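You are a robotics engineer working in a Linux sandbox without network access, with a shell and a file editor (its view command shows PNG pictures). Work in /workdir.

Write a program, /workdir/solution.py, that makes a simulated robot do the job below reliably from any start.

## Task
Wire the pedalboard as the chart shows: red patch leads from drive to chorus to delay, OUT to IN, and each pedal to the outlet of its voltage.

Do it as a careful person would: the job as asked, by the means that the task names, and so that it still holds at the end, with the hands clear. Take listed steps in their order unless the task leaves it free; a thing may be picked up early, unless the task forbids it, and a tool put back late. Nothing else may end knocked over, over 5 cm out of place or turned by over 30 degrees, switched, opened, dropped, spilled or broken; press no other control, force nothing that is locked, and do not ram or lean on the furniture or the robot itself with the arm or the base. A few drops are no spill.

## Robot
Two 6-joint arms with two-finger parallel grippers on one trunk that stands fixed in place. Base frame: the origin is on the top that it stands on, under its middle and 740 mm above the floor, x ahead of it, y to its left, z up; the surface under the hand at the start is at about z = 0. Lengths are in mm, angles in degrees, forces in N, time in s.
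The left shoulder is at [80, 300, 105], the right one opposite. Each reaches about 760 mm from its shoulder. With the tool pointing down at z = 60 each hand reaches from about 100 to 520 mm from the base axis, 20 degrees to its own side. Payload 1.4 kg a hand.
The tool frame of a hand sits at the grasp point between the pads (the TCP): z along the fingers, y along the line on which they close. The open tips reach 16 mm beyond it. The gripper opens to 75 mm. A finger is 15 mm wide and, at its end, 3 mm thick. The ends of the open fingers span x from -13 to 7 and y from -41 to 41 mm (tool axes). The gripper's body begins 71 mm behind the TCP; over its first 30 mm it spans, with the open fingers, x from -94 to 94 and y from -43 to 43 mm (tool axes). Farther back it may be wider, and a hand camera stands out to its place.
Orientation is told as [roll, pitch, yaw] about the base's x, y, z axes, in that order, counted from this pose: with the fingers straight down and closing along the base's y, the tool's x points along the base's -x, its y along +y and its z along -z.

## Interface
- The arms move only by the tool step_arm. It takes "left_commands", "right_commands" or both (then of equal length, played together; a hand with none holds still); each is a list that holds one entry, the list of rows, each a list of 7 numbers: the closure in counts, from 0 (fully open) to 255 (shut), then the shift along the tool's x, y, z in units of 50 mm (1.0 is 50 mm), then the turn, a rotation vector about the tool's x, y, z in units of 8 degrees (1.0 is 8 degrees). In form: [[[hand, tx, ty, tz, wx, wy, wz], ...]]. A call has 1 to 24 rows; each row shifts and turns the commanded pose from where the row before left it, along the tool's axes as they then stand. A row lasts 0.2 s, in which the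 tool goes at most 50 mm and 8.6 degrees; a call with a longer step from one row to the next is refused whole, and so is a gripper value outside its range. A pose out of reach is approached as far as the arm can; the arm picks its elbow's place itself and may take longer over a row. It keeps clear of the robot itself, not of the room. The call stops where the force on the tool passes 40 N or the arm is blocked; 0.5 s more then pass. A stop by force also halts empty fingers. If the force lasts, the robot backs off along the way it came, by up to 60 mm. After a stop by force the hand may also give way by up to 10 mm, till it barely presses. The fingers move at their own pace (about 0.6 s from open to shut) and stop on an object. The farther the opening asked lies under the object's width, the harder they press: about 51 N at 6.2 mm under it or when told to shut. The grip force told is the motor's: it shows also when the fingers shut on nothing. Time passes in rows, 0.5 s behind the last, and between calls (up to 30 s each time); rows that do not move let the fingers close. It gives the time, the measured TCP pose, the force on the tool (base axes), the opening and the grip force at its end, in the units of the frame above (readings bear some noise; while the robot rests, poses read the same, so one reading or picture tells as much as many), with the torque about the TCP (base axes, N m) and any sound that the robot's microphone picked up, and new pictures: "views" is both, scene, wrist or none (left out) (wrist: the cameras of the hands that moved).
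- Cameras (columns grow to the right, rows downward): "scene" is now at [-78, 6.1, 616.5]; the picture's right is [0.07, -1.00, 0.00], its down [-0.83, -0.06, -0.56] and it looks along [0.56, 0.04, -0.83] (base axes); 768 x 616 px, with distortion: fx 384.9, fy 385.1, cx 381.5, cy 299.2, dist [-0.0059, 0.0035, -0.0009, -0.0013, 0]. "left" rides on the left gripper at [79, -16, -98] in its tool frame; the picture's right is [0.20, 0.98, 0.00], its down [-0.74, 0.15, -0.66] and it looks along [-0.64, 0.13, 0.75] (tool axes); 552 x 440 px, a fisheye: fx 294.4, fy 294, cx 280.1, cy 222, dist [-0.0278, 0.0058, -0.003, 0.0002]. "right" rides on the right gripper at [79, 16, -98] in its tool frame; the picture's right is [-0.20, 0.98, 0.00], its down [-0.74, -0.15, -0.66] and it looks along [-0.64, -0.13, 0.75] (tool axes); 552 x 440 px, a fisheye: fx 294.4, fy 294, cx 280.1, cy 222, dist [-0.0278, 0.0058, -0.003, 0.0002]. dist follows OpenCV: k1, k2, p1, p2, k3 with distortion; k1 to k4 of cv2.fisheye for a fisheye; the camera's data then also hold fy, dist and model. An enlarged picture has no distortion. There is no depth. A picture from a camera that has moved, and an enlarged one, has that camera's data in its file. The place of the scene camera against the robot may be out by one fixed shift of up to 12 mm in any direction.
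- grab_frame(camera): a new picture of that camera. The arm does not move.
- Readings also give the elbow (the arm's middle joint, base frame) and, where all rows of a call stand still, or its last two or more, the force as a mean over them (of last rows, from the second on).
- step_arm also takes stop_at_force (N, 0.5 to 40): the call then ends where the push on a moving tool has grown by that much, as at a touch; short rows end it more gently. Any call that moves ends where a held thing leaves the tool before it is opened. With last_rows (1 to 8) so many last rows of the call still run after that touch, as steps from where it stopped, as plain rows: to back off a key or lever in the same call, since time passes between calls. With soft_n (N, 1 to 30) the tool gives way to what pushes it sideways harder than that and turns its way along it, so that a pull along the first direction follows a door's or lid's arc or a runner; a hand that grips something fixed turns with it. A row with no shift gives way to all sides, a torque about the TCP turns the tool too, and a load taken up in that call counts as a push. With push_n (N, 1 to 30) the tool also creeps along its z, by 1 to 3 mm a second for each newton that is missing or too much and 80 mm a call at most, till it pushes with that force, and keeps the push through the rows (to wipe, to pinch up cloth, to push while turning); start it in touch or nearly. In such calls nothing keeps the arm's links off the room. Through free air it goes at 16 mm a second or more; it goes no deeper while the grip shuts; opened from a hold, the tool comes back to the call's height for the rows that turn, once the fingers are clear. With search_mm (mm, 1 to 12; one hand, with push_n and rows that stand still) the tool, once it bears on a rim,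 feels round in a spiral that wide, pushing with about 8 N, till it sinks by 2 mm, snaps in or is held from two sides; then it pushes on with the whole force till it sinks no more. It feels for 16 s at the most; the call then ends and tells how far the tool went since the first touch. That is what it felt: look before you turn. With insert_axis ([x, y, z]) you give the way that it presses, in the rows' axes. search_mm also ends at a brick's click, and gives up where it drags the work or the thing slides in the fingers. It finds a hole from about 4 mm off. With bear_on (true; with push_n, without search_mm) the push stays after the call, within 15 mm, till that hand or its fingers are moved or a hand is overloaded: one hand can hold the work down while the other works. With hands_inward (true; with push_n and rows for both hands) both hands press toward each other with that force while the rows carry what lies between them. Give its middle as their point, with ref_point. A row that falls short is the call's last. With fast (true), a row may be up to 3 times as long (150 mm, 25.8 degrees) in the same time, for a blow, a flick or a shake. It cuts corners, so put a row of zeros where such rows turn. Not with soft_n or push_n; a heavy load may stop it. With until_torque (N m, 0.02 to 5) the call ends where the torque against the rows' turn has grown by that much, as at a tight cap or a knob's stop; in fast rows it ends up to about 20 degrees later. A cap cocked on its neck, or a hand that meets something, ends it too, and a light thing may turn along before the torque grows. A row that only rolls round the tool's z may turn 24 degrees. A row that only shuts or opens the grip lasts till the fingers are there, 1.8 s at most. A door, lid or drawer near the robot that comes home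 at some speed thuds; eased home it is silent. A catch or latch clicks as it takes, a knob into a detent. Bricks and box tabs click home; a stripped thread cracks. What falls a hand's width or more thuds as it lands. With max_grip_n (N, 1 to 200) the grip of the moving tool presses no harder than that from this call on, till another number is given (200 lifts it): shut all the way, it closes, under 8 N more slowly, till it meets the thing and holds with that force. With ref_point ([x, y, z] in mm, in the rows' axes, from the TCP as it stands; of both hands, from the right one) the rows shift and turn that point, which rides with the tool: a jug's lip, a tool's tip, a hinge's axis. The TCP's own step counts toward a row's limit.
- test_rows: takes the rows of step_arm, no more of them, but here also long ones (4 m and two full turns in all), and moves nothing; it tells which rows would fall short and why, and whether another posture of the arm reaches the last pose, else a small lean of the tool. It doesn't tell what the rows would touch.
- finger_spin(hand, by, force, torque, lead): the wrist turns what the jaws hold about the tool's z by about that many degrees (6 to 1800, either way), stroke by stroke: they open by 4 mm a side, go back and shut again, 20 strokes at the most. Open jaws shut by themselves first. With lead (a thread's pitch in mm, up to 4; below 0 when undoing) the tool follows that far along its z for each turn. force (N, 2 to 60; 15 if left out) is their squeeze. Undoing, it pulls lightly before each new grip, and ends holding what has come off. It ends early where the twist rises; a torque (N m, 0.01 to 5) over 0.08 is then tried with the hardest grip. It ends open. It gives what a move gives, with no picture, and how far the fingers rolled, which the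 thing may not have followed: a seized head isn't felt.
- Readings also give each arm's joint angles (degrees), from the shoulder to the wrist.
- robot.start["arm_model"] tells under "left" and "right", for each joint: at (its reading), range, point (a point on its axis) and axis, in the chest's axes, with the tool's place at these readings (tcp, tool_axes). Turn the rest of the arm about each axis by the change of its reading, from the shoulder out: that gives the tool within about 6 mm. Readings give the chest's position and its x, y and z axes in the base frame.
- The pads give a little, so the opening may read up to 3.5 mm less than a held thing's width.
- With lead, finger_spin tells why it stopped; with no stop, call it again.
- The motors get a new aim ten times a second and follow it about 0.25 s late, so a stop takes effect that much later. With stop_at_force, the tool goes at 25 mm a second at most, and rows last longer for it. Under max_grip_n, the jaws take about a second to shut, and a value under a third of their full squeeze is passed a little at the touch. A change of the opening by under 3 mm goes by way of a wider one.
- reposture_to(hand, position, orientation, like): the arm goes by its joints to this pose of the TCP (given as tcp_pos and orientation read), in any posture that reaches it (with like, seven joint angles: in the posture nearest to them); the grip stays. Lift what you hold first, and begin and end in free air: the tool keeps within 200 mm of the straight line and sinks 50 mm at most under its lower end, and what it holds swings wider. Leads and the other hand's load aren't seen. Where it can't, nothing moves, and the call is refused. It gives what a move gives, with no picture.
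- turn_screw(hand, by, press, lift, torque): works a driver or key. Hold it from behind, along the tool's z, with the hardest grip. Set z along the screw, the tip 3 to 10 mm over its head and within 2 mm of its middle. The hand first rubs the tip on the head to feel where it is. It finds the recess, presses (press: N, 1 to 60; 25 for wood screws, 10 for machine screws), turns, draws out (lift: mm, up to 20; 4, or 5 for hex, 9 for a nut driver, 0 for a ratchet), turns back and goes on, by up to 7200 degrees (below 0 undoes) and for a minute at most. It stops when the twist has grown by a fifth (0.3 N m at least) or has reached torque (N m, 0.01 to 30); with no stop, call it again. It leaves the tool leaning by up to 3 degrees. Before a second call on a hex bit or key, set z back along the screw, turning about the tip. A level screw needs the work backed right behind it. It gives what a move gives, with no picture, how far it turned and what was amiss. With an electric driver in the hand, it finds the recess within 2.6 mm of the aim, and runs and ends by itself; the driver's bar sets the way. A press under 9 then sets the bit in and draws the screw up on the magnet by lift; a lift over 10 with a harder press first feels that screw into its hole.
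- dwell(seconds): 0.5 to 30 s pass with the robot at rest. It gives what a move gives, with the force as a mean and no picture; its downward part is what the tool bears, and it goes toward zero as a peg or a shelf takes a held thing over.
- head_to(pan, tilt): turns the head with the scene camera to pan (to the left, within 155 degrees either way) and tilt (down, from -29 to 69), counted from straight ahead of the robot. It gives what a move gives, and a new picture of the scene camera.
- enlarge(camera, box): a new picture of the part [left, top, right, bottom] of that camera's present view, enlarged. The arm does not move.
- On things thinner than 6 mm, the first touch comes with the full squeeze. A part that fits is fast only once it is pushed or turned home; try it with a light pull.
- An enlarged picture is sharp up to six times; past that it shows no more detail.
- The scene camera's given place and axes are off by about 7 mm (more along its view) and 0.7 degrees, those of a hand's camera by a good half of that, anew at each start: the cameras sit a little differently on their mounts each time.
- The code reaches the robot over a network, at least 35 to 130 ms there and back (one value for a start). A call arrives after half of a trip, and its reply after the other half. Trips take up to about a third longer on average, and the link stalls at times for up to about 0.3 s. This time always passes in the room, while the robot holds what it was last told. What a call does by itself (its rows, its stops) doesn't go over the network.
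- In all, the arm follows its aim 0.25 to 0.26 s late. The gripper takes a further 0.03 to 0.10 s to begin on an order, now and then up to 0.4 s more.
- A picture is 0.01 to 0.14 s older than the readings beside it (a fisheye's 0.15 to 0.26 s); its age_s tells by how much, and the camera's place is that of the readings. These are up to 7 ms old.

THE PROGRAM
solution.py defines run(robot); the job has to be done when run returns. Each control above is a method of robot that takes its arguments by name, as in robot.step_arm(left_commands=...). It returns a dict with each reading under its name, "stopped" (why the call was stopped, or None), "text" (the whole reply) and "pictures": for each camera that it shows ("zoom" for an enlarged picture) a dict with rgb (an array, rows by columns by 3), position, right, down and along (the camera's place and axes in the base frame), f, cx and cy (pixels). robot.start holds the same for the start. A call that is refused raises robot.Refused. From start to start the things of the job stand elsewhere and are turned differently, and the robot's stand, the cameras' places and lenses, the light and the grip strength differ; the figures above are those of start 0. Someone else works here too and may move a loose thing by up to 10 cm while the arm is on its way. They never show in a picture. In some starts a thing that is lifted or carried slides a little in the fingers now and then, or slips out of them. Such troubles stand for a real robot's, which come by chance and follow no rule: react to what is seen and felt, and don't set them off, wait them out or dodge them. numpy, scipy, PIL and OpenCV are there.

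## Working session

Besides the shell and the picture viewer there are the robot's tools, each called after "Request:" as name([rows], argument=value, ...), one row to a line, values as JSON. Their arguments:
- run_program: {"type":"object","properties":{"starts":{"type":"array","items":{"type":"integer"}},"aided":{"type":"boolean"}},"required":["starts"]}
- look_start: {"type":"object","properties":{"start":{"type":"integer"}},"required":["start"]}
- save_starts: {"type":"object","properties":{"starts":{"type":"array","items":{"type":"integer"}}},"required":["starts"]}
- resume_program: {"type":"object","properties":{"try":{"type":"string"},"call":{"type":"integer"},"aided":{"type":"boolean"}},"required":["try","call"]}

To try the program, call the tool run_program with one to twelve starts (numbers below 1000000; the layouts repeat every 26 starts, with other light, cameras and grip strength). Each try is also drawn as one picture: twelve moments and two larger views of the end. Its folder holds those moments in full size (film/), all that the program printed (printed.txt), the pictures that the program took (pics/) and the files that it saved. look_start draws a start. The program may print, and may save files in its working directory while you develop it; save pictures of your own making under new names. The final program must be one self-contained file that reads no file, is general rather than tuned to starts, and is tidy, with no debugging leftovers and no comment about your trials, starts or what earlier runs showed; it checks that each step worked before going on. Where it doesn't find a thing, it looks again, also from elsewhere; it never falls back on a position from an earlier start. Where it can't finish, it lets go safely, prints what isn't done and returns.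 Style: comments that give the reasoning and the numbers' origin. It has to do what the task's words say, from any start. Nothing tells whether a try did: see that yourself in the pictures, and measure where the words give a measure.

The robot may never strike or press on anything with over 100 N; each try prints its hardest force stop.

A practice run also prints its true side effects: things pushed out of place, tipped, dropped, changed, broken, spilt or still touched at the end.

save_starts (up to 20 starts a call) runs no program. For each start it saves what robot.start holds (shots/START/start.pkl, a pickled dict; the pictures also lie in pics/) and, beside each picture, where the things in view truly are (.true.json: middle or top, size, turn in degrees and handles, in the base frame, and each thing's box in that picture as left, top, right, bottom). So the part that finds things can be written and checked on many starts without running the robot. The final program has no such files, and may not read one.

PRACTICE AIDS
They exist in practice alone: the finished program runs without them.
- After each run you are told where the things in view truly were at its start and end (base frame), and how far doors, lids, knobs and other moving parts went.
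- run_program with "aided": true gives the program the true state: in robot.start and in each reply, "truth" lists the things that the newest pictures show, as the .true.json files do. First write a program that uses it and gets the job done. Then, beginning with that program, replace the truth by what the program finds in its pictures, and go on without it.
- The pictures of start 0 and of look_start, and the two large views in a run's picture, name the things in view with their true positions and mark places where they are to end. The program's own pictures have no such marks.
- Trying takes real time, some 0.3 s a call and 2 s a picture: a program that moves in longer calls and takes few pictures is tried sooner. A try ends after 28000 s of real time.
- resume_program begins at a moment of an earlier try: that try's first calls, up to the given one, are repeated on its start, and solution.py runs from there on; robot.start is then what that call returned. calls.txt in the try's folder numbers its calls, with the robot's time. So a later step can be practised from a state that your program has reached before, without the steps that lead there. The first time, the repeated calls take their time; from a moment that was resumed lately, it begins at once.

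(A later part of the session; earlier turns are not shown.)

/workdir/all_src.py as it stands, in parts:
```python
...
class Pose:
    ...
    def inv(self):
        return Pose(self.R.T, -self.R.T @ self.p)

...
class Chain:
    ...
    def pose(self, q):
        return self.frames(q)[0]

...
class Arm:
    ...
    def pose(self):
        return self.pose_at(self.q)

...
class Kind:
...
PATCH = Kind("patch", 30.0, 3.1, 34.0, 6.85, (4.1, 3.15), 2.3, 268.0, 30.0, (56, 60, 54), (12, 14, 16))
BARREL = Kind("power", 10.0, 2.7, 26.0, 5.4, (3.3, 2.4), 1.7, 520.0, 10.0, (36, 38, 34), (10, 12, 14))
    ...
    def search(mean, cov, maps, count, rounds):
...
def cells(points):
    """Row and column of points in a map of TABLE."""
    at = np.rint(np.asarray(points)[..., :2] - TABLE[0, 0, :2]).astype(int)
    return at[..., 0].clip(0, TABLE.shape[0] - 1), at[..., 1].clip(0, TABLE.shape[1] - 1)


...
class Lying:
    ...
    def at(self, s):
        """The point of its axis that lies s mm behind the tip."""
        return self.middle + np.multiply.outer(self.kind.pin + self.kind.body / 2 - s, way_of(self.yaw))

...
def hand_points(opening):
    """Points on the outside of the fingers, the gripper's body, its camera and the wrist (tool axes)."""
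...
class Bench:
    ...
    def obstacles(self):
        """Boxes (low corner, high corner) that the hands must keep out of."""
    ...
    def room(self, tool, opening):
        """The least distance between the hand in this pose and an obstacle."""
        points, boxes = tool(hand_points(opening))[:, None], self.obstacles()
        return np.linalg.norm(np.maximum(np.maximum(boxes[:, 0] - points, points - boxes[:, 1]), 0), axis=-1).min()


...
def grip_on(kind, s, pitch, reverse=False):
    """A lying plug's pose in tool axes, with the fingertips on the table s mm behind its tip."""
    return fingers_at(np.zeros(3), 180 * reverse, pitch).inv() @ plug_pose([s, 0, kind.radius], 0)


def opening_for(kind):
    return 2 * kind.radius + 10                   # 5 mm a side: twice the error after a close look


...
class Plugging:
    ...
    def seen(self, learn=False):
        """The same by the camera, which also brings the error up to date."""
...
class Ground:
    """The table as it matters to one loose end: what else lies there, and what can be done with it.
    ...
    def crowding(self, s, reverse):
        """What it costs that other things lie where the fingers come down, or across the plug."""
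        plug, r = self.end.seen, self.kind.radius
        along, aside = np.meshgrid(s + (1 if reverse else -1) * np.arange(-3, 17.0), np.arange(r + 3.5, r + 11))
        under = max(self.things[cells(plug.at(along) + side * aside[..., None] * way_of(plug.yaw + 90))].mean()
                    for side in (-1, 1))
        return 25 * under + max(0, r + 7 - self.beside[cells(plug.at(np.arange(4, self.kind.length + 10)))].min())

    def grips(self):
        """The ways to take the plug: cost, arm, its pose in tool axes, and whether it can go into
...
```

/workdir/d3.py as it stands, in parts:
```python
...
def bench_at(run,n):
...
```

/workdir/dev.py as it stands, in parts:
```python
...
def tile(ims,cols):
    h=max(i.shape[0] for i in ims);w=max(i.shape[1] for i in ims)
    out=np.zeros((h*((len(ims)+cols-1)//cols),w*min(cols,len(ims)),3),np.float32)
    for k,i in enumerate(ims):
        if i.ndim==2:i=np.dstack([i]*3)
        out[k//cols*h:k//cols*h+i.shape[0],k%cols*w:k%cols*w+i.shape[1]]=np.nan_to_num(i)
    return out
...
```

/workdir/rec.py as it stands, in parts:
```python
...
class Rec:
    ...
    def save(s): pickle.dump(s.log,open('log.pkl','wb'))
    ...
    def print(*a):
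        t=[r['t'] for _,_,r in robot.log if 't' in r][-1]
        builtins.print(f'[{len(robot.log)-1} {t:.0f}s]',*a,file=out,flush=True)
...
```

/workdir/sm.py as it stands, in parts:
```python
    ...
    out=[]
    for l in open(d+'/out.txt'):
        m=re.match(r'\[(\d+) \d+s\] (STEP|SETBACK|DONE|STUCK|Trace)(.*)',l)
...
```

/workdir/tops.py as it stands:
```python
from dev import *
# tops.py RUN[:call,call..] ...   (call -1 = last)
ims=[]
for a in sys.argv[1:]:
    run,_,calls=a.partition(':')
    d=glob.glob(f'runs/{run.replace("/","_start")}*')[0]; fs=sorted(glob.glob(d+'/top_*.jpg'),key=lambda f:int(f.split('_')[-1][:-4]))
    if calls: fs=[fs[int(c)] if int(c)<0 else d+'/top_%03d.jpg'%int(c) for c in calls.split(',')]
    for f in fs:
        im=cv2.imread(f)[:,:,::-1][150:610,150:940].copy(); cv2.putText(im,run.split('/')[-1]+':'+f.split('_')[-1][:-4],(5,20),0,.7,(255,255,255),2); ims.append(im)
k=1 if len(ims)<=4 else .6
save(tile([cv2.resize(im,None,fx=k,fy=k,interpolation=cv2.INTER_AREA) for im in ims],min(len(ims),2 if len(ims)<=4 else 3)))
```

View /workdir/v/a.png

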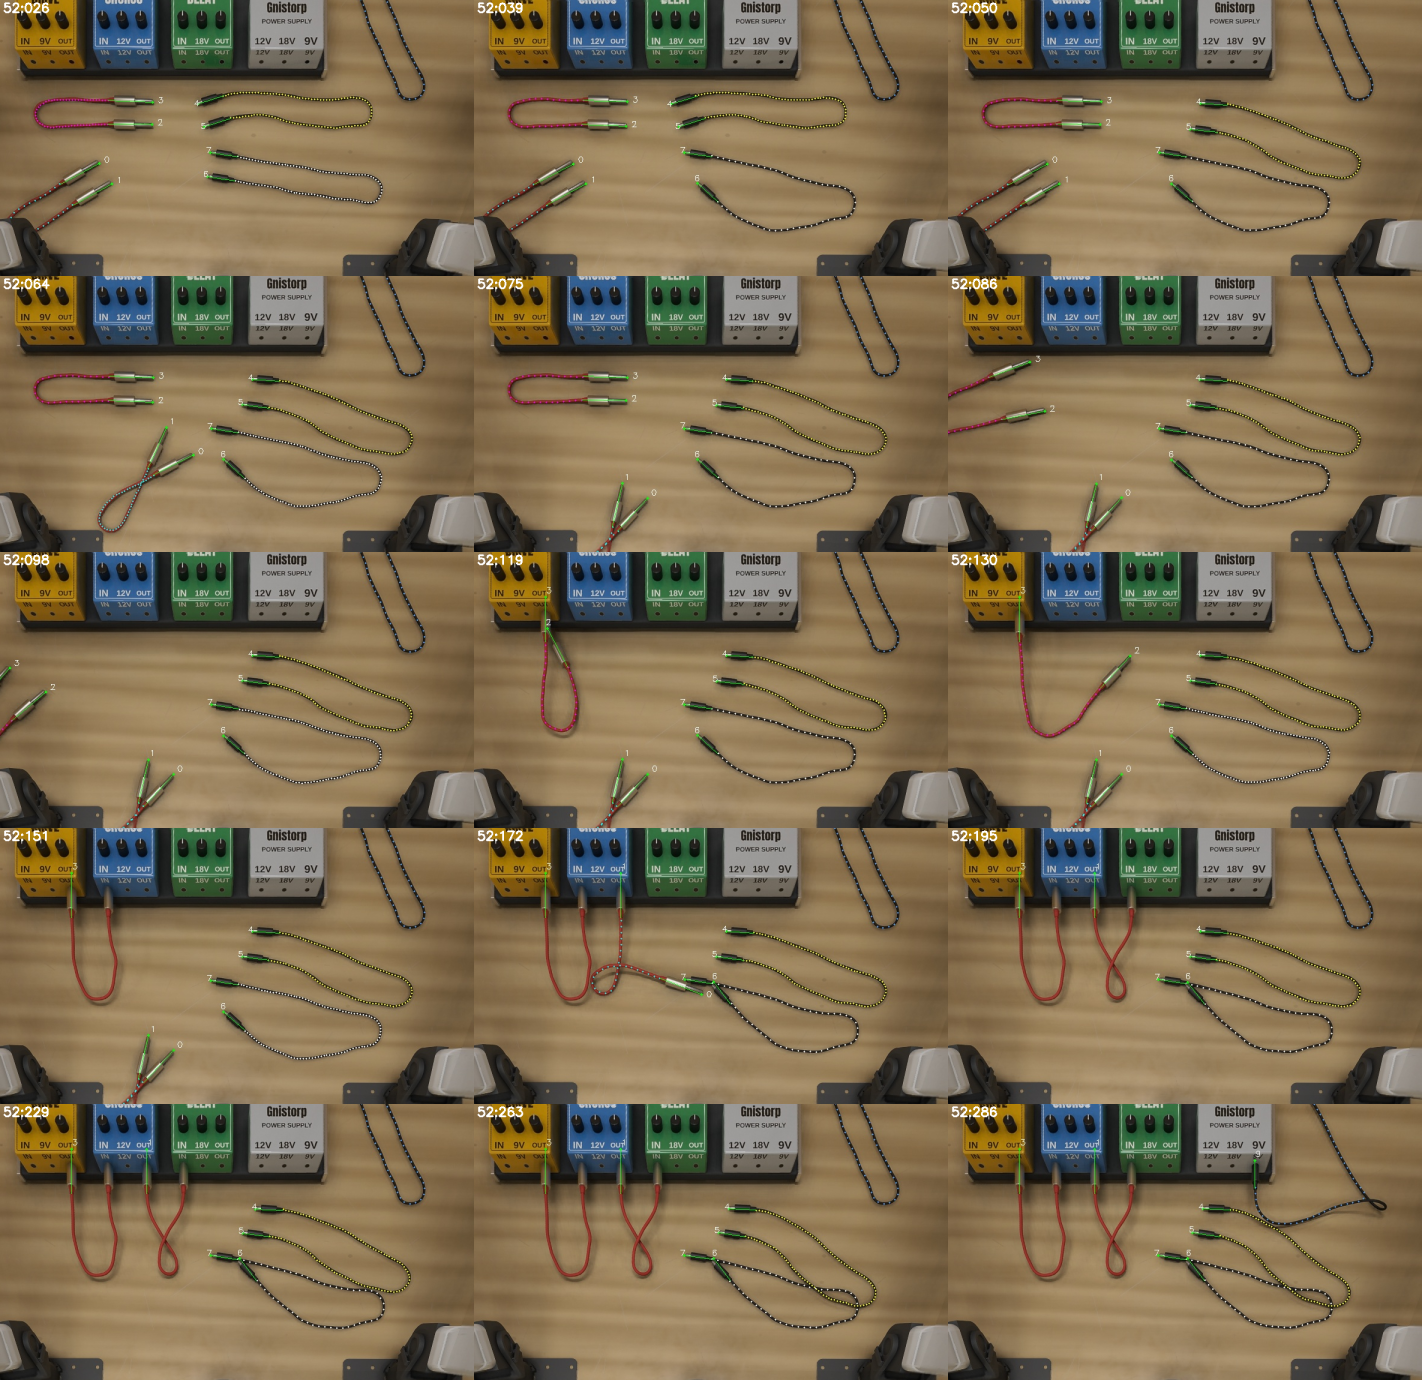

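```bash
cd /workdir; awk -F'[[ ]' '$2>=195 && $2<=286' runs/015_start52/out.txt | grep -v look | cut -c1-120 | head -64; cat > t12.py <<'E'
from d3 import *
for run,n,k in (('015/52',50,0),('015/52',75,3),('015/52',151,1),('015/52',98,3),('015/60',62,3),('015/60',73,3),('015/55',126,1),('015/57',264,9),('015/57',296,8)):
    b=bench_at(run,n)
    e=min([e for e in b.ends if e.seen and not e.socket and e.kind is (PATCH if k<4 else BARREL)],key=lambda e:0)
    import re
    l=[l for l in open(glob.glob('runs/'+run.replace('/','_start'))[0]+'/out.txt') if l.startswith(f'[{n} ') and 'STEP' in l][0]
    xy=np.array(re.search(r'\d \[(.*?)\]',l).group(1).split(),float)
    e=min([e for e in b.ends if e.seen and not e.socket],key=lambda e:np.linalg.norm(e.seen.middle-xy))
    g=Ground(b,e,None); p=e.seen; s=e.kind.grips[0]
    print(run,n,p.middle,round(p.yaw),'score',round(p.score,2),'crowd',g.crowding(s,False),'beside',g.beside[cells(p.at(np.arange(4,e.kind.length+10)))].min(),'room',b.room(p.pose@grip_on(e.kind,s,20).inv(),opening_for(e.kind)),[(round(c,1),a.side[0]) for c,a,h,f in g.grips()][:4])
E
python t12.py
```

```text
[195 307s] STEP plug 4 [ -43.2 -153.3] 86 right cost 2.5 ('supply', 2) ('pitch', 20, '')
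[197 315s]    fit 0.55 [ 4.9  0.6 -0.4] [ 0.   0.6 -0.7]
[198 317s]    down [-1.7 -2.7  0.5 -0.5  0.3 -0. ] [ 1.3 -0.4  6.3]
[200 320s]    gap 9.6
[202 323s]    sight right 14 [-0.   2.2  0.5  0.2  0.1  0.4]
[202 323s]    tip [-25.8   3.3  44.    0.1   0.3   0.7] [4.7 4.3 1.6] 9.6
[204 325s]    fit 0.59 [ 1.   0.4 -0.1] [ 0.   0.  -0.3]
[205 325s]    sight right 8 [0.1 2.1 1.1 0.3 0.2 0.2]
[205 325s]    tip [-18.3   1.5  -0.3   0.1   0.3  -0.3] [0.1 0.2 1.4] 9.6
[206 327s]    before [-4.2  0.3  1.6]
[207 329s]    entered [2.4 0.4 1. ]
[209 331s]    fit 0.57 [-0.1  0.   0.1] [0.  0.3 0.9]
[210 331s]    sight right 10 [-0.2 -0.8  1.1  0.   0.2 -0.2]
[210 331s]    tip [-13.6   0.9   2.    0.4  -0.6   0.4] [ 5.4  1.4 -0.1] 9.5
[211 333s]    before [-3.8  0.   1.1]
[212 334s]    entered [ 2.8 -0.6  1.3]
[214 336s]    fit 0.56 [-0.7  0.1  0.5] [ 0.   1.2 -0.3]
[215 336s]    sight right 8 [-0.  -0.7  0.6  0.1  0.2 -0.2]
[215 336s]    tip [-15.3   0.   -0.1   0.6   0.5  -0.5] [ 5.3  2.  -0.6] 9.6
[216 338s]    before [-4.2 -0.6  0.4]
[217 340s]    entered [ 2.8 -0.9  0.6]
[222 350s] SETBACK the power plug doesn't enter its socket
[229 356s] STEP plug 5 [ -88.  -137.1] 82 right cost 2.7 ('supply', 2) ('pitch', 20, '')
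[231 364s]    fit 0.55 [5.3 1.2 0.7] [ 0.   0.9 -0.3]
[232 366s]    down [-1.8 -3.3  0.3 -0.4  0.6  0.2] [ 0.1 -0.8  6.6]
[234 369s]    gap 9.7
[236 372s]    sight right 14 [-1.   0.4  0.2  0.1 -0.   0.5]
[236 372s]    tip [-26.8   1.1  44.7   0.1   0.1   0.7] [3.6 4.8 1.8] 9.7
[238 374s]    fit 0.6 [0.1 0.8 1.4] [ 0.  -0.   0.1]
[239 374s]    sight right 8 [-0.5  0.2  0.8  0.1  0.1  0.1]
[239 374s]    tip [-20.4  -1.6   0.5  -0.2   0.6  -0.1] [-1.5  0.5  1.6] 9.7
[240 376s]    before [-6.3 -1.6 -0.6]
[241 378s]    entered [1.5 0.3 1.8]
[243 379s]    fit 0.54 [-0.2 -0.   0.1] [-0.  -1.3  0.8]
[244 379s]    sight right 8 [ 0.4 -0.8  0.3  0.1  0.2 -0.1]
[244 379s]    tip [-13.    2.2   2.5   0.7  -2.4   0.4] [4.4 2.5 0.2] 9.7
[245 381s]    before [-3.6  0.4 -0. ]
[246 383s]    entered [ 1.7 -0.5  1.7]
[248 385s]    fit 0.6 [-0.4  0.   0.2] [ 0.  -0.9 -0.4]
[249 385s]    sight right 7 [ 0.5 -0.8  0.2  0.1  0.2 -0. ]
[249 385s]    tip [-14.5   2.4   1.8   0.7  -1.8  -0.5] [5.7 2.8 0.2] 9.7
[250 387s]    before [-2.9  0.8  1.5]
[251 388s]    entered [ 1.4 -0.5  2. ]
[256 399s] SETBACK the power plug doesn't enter its socket
[263 404s] STEP plug 9 [ 222.1 -316.6] 21 right cost 5.1 ('supply', 2) ('pitch', 30, '')
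[265 411s]    fit 0.59 [ 2.  -0.4  0.9] [-0.   1.5  0.9]
[266 414s]    down [-0.  -3.7  2.6 -0.1 -0.3 -0.5] [1.7 0.6 1.8]
[268 416s]    gap 9.5
[270 421s]    sight right 12 [ 0.2 -0.2  0.5  0.1  0.1 -0.1]
[270 421s]    tip [-26.2  -0.6  46.5   0.1   0.1   0.3] [-2.2 -4.2 -2.5] 9.5
[272 423s]    fit 0.56 [-0.   0.3 -2.9] [-0.   2.4  0.2]
[273 423s]    sight right 9 [-1.   0.4  1.1  0.1  0.1  0.2]
[273 423s]    tip [-21.8   0.3  -4.2  -0.2   2.6   0.4] [-1.3  1.1  3.4] 9.5
[274 426s]    before [-5.8 -0.4 -2.5]
[275 427s]    before [-2.8  0.2  3.9]
[276 429s]    before [-4.7 -1.5 -1.4]
[277 431s]    entered [ 3.2 -0.3  0.5]
[278 433s]    pushed 10 [11.7 -0.4  1.3] [-18.1  -3.4  -0.2] snap None
[286 439s] STEP carry 8 [ 172.7 -288.5] 33 right cost 6.7 ([-175.0, -65.0], 40) ('pitch', 30, '')
015/52 50 [-164.83  166.68] -62 score 1.02 crowd 8.246401 beside 5.6036 room 0.43790478815110667 [(np.float64(9.5), 'l'), (np.float64(11.3), 'l'), (np.float64(9.5), 'l')]
015/52 75 [-37.74  82.31] -92 score 1.01 crowd 0.0 beside 29.605 room 0.0 []
015/52 151 [-261.33   53.55] -13 score 0.93 crowd 12.603901 beside 6.5586 room 35.672212130320446 [(np.float64(11.3), 'l'), (np.float64(12.2), 'l'), (np.float64(12.5), 'l')]
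015/52 98 [-97.82 305.61] -43 score 1.02 crowd 3.850449 beside 10.5401 room 85.19522545193061 [(np.float32(3.9), 'l'), (np.float32(4.7), 'l'), (np.float32(4.9), 'l'), (np.float64(6.2), 'l')]
015/60 62 [-98.47  37.78] -60 score 1.01 crowd 8.810343 beside 5.0629 room 29.792929821931523 [(np.float32(8.8), 'l'), (np.float32(9.6), 'l'), (np.float32(9.8), 'l')]
015/60 73 [-155.25   92.77] -84 score 0.86 crowd 8.8624935 beside 9.55 room 19.444085061091876 [(np.float64(10.2), 'l')]
015/55 126 [-236.25   47.65] -40 score 0.9 crowd 7.8340464 beside 7.8015 room 13.02513110261257 [(np.float32(7.1), 'l'), (np.float32(7.9), 'l'), (np.float32(8.1), 'l'), (np.float32(6.8), 'r')]
015/57 264 [ -63.9  -253.44] -58 score 1.0 crowd 1.6070995 beside 10.7929 room 14.893799174178072 [(np.float64(1.7), 'r'), (np.float64(2.6), 'r'), (np.float64(2.8), 'r'), (np.float64(2.9), 'r')]
015/57 296 [-279.04 -130.61] 46 score 0.86 crowd 9.322103 beside 6.1443 room 20.549250292574722 [(np.float32(8.6), 'r'), (np.float32(9.5), 'r'), (np.float32(9.6), 'r'), (np.float32(9.1), 'l')]
```

```bash
cd /workdir; grep -h -B1 -A1 "   cable" runs/015*/out.txt | grep -v "^--" | awk '/STEP/{s=$5" "$6$7$8$9} /cable/{print s,$0}' | sed 's/\[[0-9]* [0-9]*s\]//; s/  */ /g' | sort -t' ' -k4 -n | awk 'NR<=16 || NR%5==0' | cut -c1-130;  grep -h "   towed" runs/015*/out.txt | awk '{print $4}' | sort -n | tr '\n' ' '; cat > t12.py <<'E'
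from d3 import *
b=bench_at('015/52',50); e=min([e for e in b.ends if e.seen],key=lambda e:np.linalg.norm(e.seen.middle-[-165,167]))
t=e.seen.pose@grip_on(PATCH,56,20).inv(); P=t(hand_points(24)); B=b.obstacles()
D=np.linalg.norm(np.maximum(np.maximum(B[:,0]-P[:,None],P[:,None]-B[:,1]),0),axis=-1); i,j=np.unravel_index(D.argmin(),D.shape); print(P[i],B[j])
ims=[]
for run,n,xy in (('015/52',50,(-165,167)),('015/52',151,(-261,53)),('015/52',98,(-98,305)),('015/60',62,(-98,38)),('015/60',73,(-155,93)),('015/55',126,(-236,48)),('015/57',296,(-279,-130))):
    b=bench_at(run,n); e=min([e for e in b.ends if e.seen and not e.socket],key=lambda e:np.linalg.norm(e.seen.middle-xy))
    g=Ground(b,e,None); im=b.overhead.rgb.copy(); im[...,1]+=150*g.things; r,c=cells(e.seen.middle)
    for p in e.cable: im[cells(p)]=(0,255,255)
    im=np.pad(im,((100,100),(100,100),(0,0)))[r+10:r+190,c+10:c+190][::-1,::-1]; ims.append(cv2.resize(im,None,fx=2,fy=2))
save(tile(ims,4))
E
python t12.py
```

```text
4 [-178.4-34.2]103right cable 0.0 [-4.5 0.6 0.1 0.1 0.7 0.1] [-2.6 -1. 5.1]
4 [-178.7-33.8]103right cable 0.0 [-4.1 1. 0.4 0.3 0.8 0.4] [-0.3 -1. 5.3]
4 [-178.7-33.8]103right cable 0.0 [-7. 5. 2.5 1.3 1.4 1. ] [-0.7 0.9 7.3]
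4 [-47.-29.3]122right cable 0.0 [-1.4 1.6 -2.5 0.6 -0.2 0.3] [-0.2 -0.3 3. ]
4 [-47.1-29.2]122right cable 0.0 [ 0.7 0.7 0.3 0.2 -0.5 -0.1] [0.8 0.8 2. ]
8 [-37.1-7.1]109right cable 0.0 [ 7.2 2.3 1.6 0.2 -1.9 -0.1] [-1. -0.7 3.4]
5 [-181.5-14.]91 cable 0.1 [ 2.4 -2. 5.4 -0.6 -0.5 -0.1] [ 2.6 -4. 8.4]
6 [110.6-337.9]-31 cable 0.1 [ 1.3 1.5 -1.9 -0.2 -0.2 -0.1] [ 0.4 -0.8 2.6]
6 [-83.5-81.3]54right cable 0.4 [-0.4 1. 0.6 0.2 -0.2 0.3] [0. 1.3 2.7]
4 [-233.5-42.2]38right cable 0.7 [-0.5 -0.5 -0.4 -0.1 -0.2 -0.2] [ 0. -0.2 4.6]
6 [-265.1-130.3]22right cable 0.8 [-1.2 1.5 -0.4 0.3 0.1 -0.2] [ 0.8 -1. 4.9]
5 [-193.7-15.]102 cable 0.9 [-1.7 -0.9 0.5 -0.4 0.3 0.1] [ 1.3 -0.7 5.8]
4 [-158.8-107.6]13right cable 1.0 [ 0.1 0.8 -0.9 0. -0.2 -0.1] [-0.3 -0.7 2.7]
6 [-250.9-111.7]24right cable 1.0 [-1.4 1.1 -0.3 0.2 0.2 -0.4] [ 0.9 -1.1 4. ]
6 [-82.4-33.8]86right cable 1.0 [ 0.4 0.8 -0.5 0. -0.3 0.2] [1.1 0.5 4.5]
5 [-129.6-60.9]93right cable 1.1 [-1.3 0.4 -2.1 0.1 0.1 0.3] [0.6 0.6 4.3]
4 [-220.-109.5]30right cable 1.3 [-0.1 -1.5 -0.6 -0.4 0.2 -0. ] [0.4 0.5 4. ]
7 [-42.3-38.9]85right cable 1.3 [-0. 1.5 -0.7 0.3 -0.4 0.1] [1. 0.4 3. ]
6 [-83.5-140.] cable 1.5 [ 0. 1.7 -0.6 0.4 -0.1 0.4] [ 0.3 -0.5 3.3]
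5 [-73.8-73.3]108right cable 1.8 [-2. 1.5 -0.6 -0. 0.3 -0. ] [-0.9 -1.8 5.7]
9 [-81.3-101.6]59 cable 2.0 [-0.6 -2.1 2.5 -0.7 -0.3 -0.3] [-0.6 -0.1 2.6]
8 [-101.8-270.6]-69right cable 2.4 [-1.9 -0.7 -1. -0.3 0.4 -0.2] [-0.1 0. 5.5]
1 [-44.5125.7]7left cable 2.8 [ 3.1 -3. -1. -0.3 -0.4 -0.1] [-0.8 -1. 2.5]
0 [-43.3149.5]-77left cable 3.0 [ 0.8 -1.5 -1.7 -0.2 -0.1 -0.5] [0.1 0.5 2.5]
1 [-35.3155.8]26left cable 3.1 [-0.1 -1.1 -0.7 0. -0.1 0. ] [-0.1 -0.7 1.6]
1 [-165.32.4]-25left cable 3.5 [-1.6 0.8 2.5 0.3 0.3 0.5] [ 1.1 -1.4 7.9]
3 [-41.2190.]-104 cable 3.9 [ 0.5 0.5 0.2 0.3 -0.5 0. ] [-0.6 1.5 2.9]
0.8 0.9 0.9 0.9 1.0 1.0 1.0 1.1 1.1 1.3 1.3 1.3 1.3 1.3 1.3 1.3 1.4 1.4 1.5 1.5 1.5 1.6 1.6 1.7 1.7 1.8 1.9 1.9 2.0 2.0 2.2 2.2 2.3 2.4 2.4 2.5 2.5 2.6 2.7 2.8 2.8 2.8 2.9 2.9 3.0 3.0 3.1 3.1 3.2 3.4 3.4 3.4 3.5 3.5 3.6 3.6 3.8 3.9 4.0 [-264.26  282.74   95.82] [[-374.56  172.42   -0.  ]
 [-264.56  282.42  160.  ]]
```

View /workdir/v/a.png

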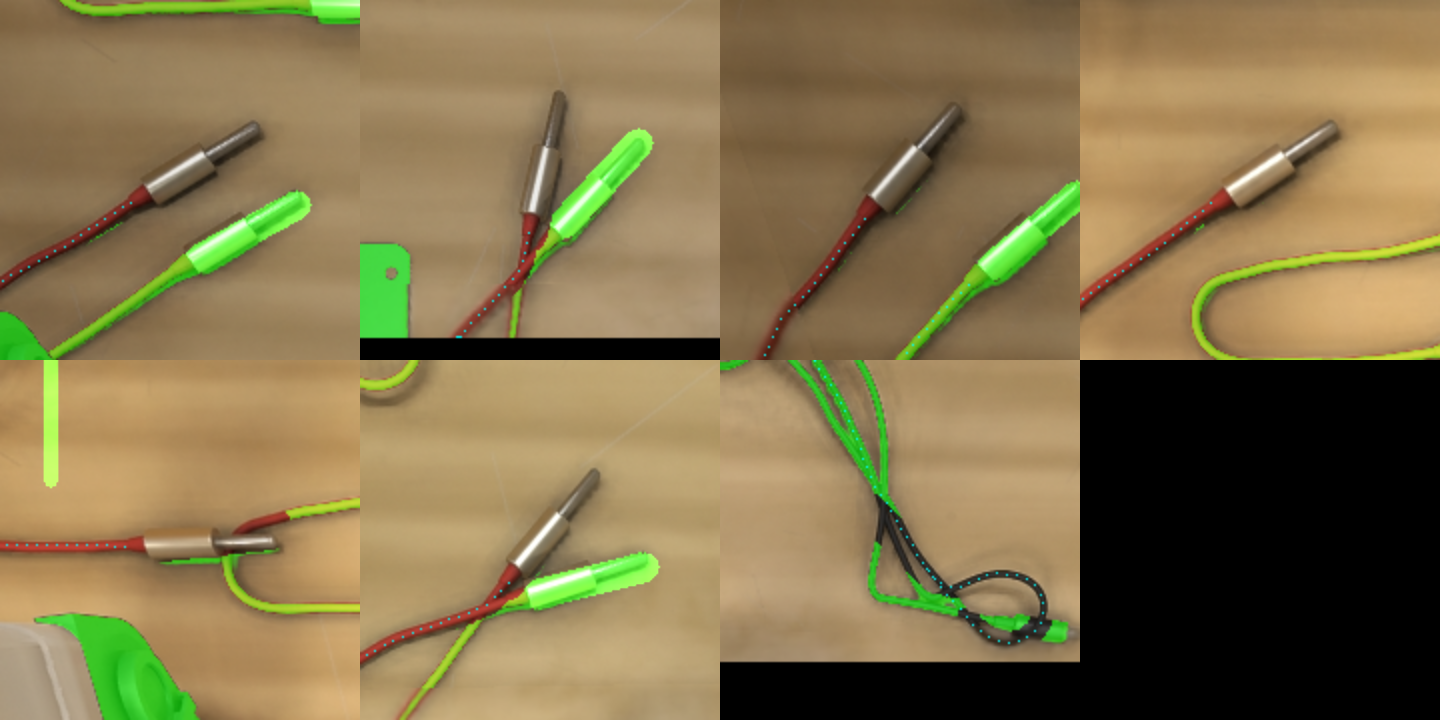

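```bash
cd /workdir; python tops.py 015/69:35,65,76,90,101,-1 015/60:41,62,84,128,217,-1 015/61:29,237,-1 015/56:26,206,228,250,264,278; grep -h "STEP" runs/015_start69/out.txt | cut -c1-150;  grep -h "STEP" runs/015_start56/out.txt | sed -n '1p;12,15p' | cut -c1-150
```

```text
[35 39s] STEP tow 4 [-178.4  -34.2] 103 right cost 7.9 ([-85.0, -241.0], 95) ([-49.0, -269.0], [11.0, -491.0])
[45 49s] STEP tow 4 [-178.7  -33.8] 103 right cost 10.9 ([-85.0, -240.0], 95) ([-49.0, -269.0], [11.0, -491.0])
[55 63s] STEP tow 4 [-178.7  -33.8] 103 right cost 13.7 ([-83.0, -239.0], 94) ([-45.0, -267.0], [15.0, -489.0])
[65 78s] STEP tow 7 [-60.   29.7] 79 right cost 14.1 ([-40.0, -89.0], 115) ([-114.0, -225.0], [63.0, -327.0])
[76 97s] STEP carry 2 [-126.7  160.2] -87 left cost 4.8 ([-220.0, -5.0], -80) ('pitch', 20, '')
[90 123s] STEP tow 0 [-43.3 149.5] -77 left cost 6.0 ([-111.0, 254.0], -50) ([-57.0, 204.0], [-149.0, 296.0])
[101 142s] STEP plug 0 [-110.6  250.3] -48 left cost 9.0 ('drive', 2) ('pitch', 20, '')
[26 31s] STEP tow 9 [-72.6 -22.3] 115 right cost 29.8 ([-80.0, -124.0], 99) ([-65.0, -93.0], [-92.0, -195.0])
[206 322s] STEP plug 9 [ -80.7 -113.3] 111 right cost 2.6 ('supply', 2) ('pitch', 30, '')
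[228 354s] STEP tow 8 [-37.1  -7.1] 109 right cost 8.6 ([-62.0, -74.0], 84) ([-62.0, -252.0], [-187.0, -286.0])
[239 379s] STEP tow 8 [-36.6  -8.2] 110 right cost 15.1 ([-48.0, -62.0], 109) ([-93.0, -278.0], [-107.0, -332.0])
[250 398s] STEP carry 8 [-135.7 -131. ] 77 right cost 4.0 ([-115.0, -125.0], 20) ('pitch', 20, '')
```

View /workdir/v/a.png

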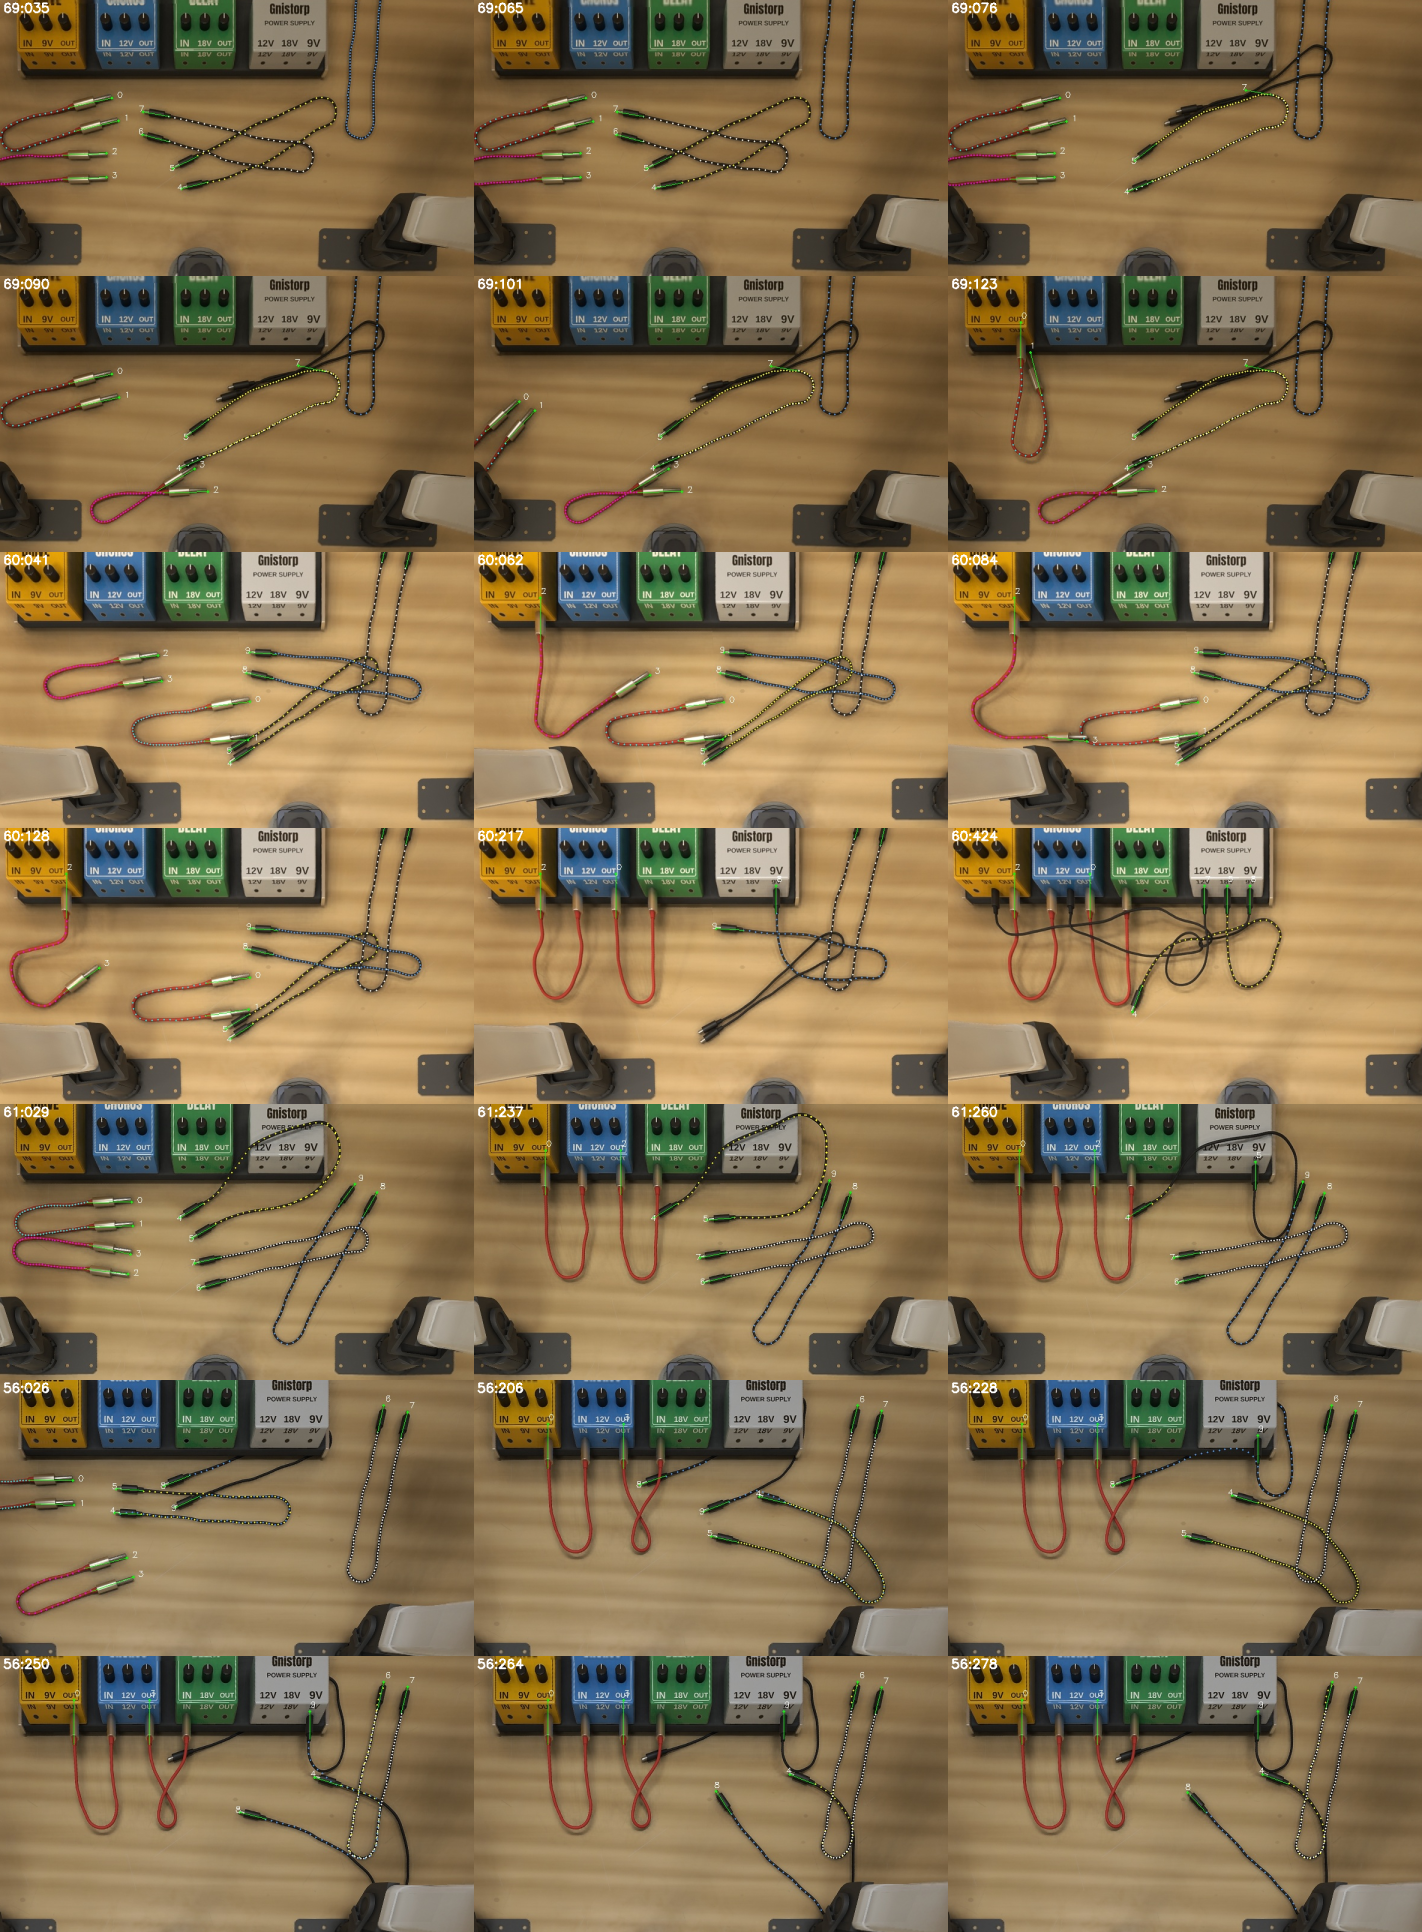

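```bash
cd /workdir; f(){ awk -F'[[ ]' -v a=$2 -v b=$3 '$2>=a && $2<=b' runs/015_start$1/out.txt | grep -v "look\|sight" | cut -c1-110; }; f 55 172 238; f 60 310 349; f 52 373 380;  grep -h "errors\|tips" runs/015_start69/out.txt; grep -h sight runs/015_start69/out.txt | head -9; grep -h "pushed" runs/015*/out.txt | awk '{print $4, ($0~/snap/)}' | sort | uniq -c
```

```text
[172 247s] STEP plug 7 [ -47.4 -161.8] 77 right cost 2.5 ('supply', 2) ('pitch', 20, '')
[174 255s]    fit 0.59 [ 3.7  0.2 -1. ] [-0.   1.7 -0.3]
[175 257s]    down [-1.8 -2.   0.3 -0.4  0.4 -0.1] [ 0.  -0.8  4.8]
[177 260s]    gap 9.1
[179 263s]    tip [-25.8   0.3  47.6   0.3   0.    0.5] [4.8 1.3 2.2] 9.2
[181 265s]    fit 0.59 [0.4 0.4 0.7] [-0.   0.2  0. ]
[182 265s]    tip [-18.1   0.3  -0.5  -0.    0.6   0.4] [-1.4  2.3  1.5] 9.2
[183 267s]    before [-6.2  0.2 -0.4]
[184 268s]    entered [2.8 0.8 0.9]
[186 270s]    fit 0.5 [ 0.4 -0.1 -0.3] [0.  0.7 0.2]
[187 270s]    tip [-10.8  -1.4   1.1   0.3  -0.1  -0.1] [ 5.6 -0.1  1. ] 9.2
[188 272s]    before [-3.9  0.5 -0.5]
[189 273s]    entered [ 3.4 -0.9  0.3]
[190 276s]    pushed 10 [ 9.5 -0.9  1.1] [-19.2  -1.8   0.4]  None
[192 277s]    tip [ 6.4  0.5  0.2 -0.3 -0.1  0.8] [4.9 1.  0.1] 9.2
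[193 280s]    pushed 12 [10.4 -0.8  1.1] [-21.2  -1.5  -0.8]  None
[195 282s]    tip [ 6.6  0.5  0.3 -0.1 -0.   0.7] [5.1 0.6 0.7] 9.2
[196 284s]    pushed 14 [11.2 -0.2  1.5] [-23.5  -2.7  -0.5]  None
[198 286s]    tip [6.9 0.5 0.3 0.  0.1 0.5] [2.6 0.5 1. ] 9.4
[206 290s]    depth ('drive', 2) 0.35 [-0.2  0.2  0.6  0.  -0.9  0.5]
[207 290s]    depth ('chorus', 2) 0.31 [-0.8 -0.1 -0.3  0.   0.4  0.2]
[207 290s]    depth ('chorus', 0) 0.3 [-0.3  0.7  0.3  0.  -0.3  1. ]
[208 290s]    depth ('delay', 0) 0.33 [-0.5 -0.2  0.2  0.  -0.2 -0.2]
[209 290s]    depth ('supply', 2) 0.34 [-2.7 -0.1  0.   0.   0.  -0.4]
[209 290s] STEP reseat ('supply', 2) 7.332142882979241
[211 297s]    tip [ 5.9 -0.8 26.6  0.6 -0.1  0.1] [-0.5 -1.2  1.3] 20.6
[212 297s]    fit 0.46 [-0.8 -0.   0.5] [-0.   1.9 -0.6]
[214 302s] SETBACK the right hand holds 1.9 mm instead of 10.8
[222 306s]    depth ('drive', 2) 0.34 [-0.6  0.1 -0.   0.  -0.   0.5]
[223 306s]    depth ('chorus', 2) 0.31 [-0.6 -0.2 -0.4  0.   0.3  0.2]
[223 306s]    depth ('chorus', 0) 0.3 [-0.4  0.7  0.3  0.  -0.4  0.9]
[224 306s]    depth ('delay', 0) 0.34 [-0.5 -0.3  0.1  0.  -0.1 -0.2]
[225 306s]    depth ('supply', 2) 0.36 [-3.9  0.2 -0.1  0.  -0.2 -0.7]
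[225 306s] STEP reseat ('supply', 2) 6.12403850628646
[227 313s]    tip [ 3.1 -0.9 23.9  0.1  0.4  0.2] [ 0.9 -0.9  2.1] 20.9
[228 313s]    fit 0.53 [-0.6  0.4 -0.1] [-0.  -0.1 -0.7]
[231 318s]    pushed 10 [11.6 -1.7  1.5] [-18.3  -1.8   0.4] snap None
[310 465s] STEP plug 6 [ -64.5 -370. ] -25 left cost 0.8 ('chorus', 1) ('pitch', 30, '')
[312 471s]    fit 0.51 [  3.5 -11.3   6.4] [ 0.   0.  -3.5]
[313 473s]    down [ 1.6 -2.9  6.6 -1.  -0.2 -0.1] [ 0.3 -1.5  3.1]
[315 476s]    gap 9.5
[317 480s]    tip [-23.6  -1.5  49.6   0.1  -0.8   0.3] [ 1.6 -1.8  3.5] 9.5
[319 481s]    fit 0.63 [-7.4  0.  -4.2] [-0.   1.1 -0.2]
[323 491s] SETBACK the grip is too near the tip for the plug to go home
[330 496s] STEP plug 6 [ -69.7 -364.3] -32 left cost 3.8 ('chorus', 1) ('pitch', 30, '')
[332 502s]    fit 0.5 [ 4.3 -8.2  7.2] [0.  7.6 2. ]
[333 504s]    down [ 2.9 -2.9  7.3 -1.1 -0.2 -0.1] [ 0.8 -0.8  1.9]
[335 507s]    gap 9.6
[337 510s]    tip [-23.5  -0.6  46.7   0.4  -0.2   0.3] [ 2.8 -1.5  2.8] 9.6
[339 512s]    fit 0.56 [-8.5  0.4 -1.7] [-0.   7.8 -1.2]
[343 521s] SETBACK the grip is too near the tip for the plug to go home
[373 584s] STEP carry 8 [-182.2 -361. ] 93 right cost 17.6 ([-235.0, -245.0], -20) ('pitch', 8, '')
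[376 594s]    fit 0.33 [-1.8 -1.7 -0.5] [ -0.    2.3 -13.5]
[377 596s]    down [-2.7 -1.5  4.4 -0.2  0.7 -0.6] [-1.9  1.8 10.1]
[378 597s] SETBACK the right hand holds 1.5 mm instead of 10.8
[9 12s]    tips None
[12 16s]    tips None
[15 18s]    tips None
[18 21s]    tips None
[21 24s]    tips None
[24 25s]    tips [-2.6  1.9  3.5]
[24 25s]    errors [ 1.1 -0.1  0.5 -1.   1.4  0.1 -1.2 -0.9 -1.5]
[28 31s]    tips None
[31 33s]    tips None
[34 36s]    tips [-0.1  6.1  0.4]
[34 36s]    errors [ 0.6  1.5 -0.2  2.2  1.3  1.7  6.2 -9.1  0.2]
[8 12s]    sight left 16 [-6.  -3.5 -2.7  0.7 -1.4 -0.7]
[11 16s]    sight left 12 [ 0.7  0.8  0.3 -0.6 -0.2 -0.3]
[14 18s]    sight left 11 [ 0.9 -1.6 -1.2  0.  -0.7  0.2]
[17 21s]    sight left 17 [-0.2 -0.3 -2.3  0.9 -0.1  0.1]
[20 24s]    sight left 11 [ 1.  -1.2  0.3 -0.3 -0.6  0.2]
[23 25s]    sight left 12 [-0.4  1.1  0.3 -0.  -0.1  0.1]
[27 31s]    sight right 17 [  3.1 -16.   -5.1  -3.3   1.1  -1.2]
[30 33s]    sight right 17 [ 2.6  0.2  0.7  0.2 -0.1  0.1]
[33 36s]    sight right 12 [-0.4 -0.1 -2.1 -0.2 -0.5 -0.2]
      3 10 0
     14 10 1
      5 12 0
     27 12 1
      1 14 0
      4 14 1
```

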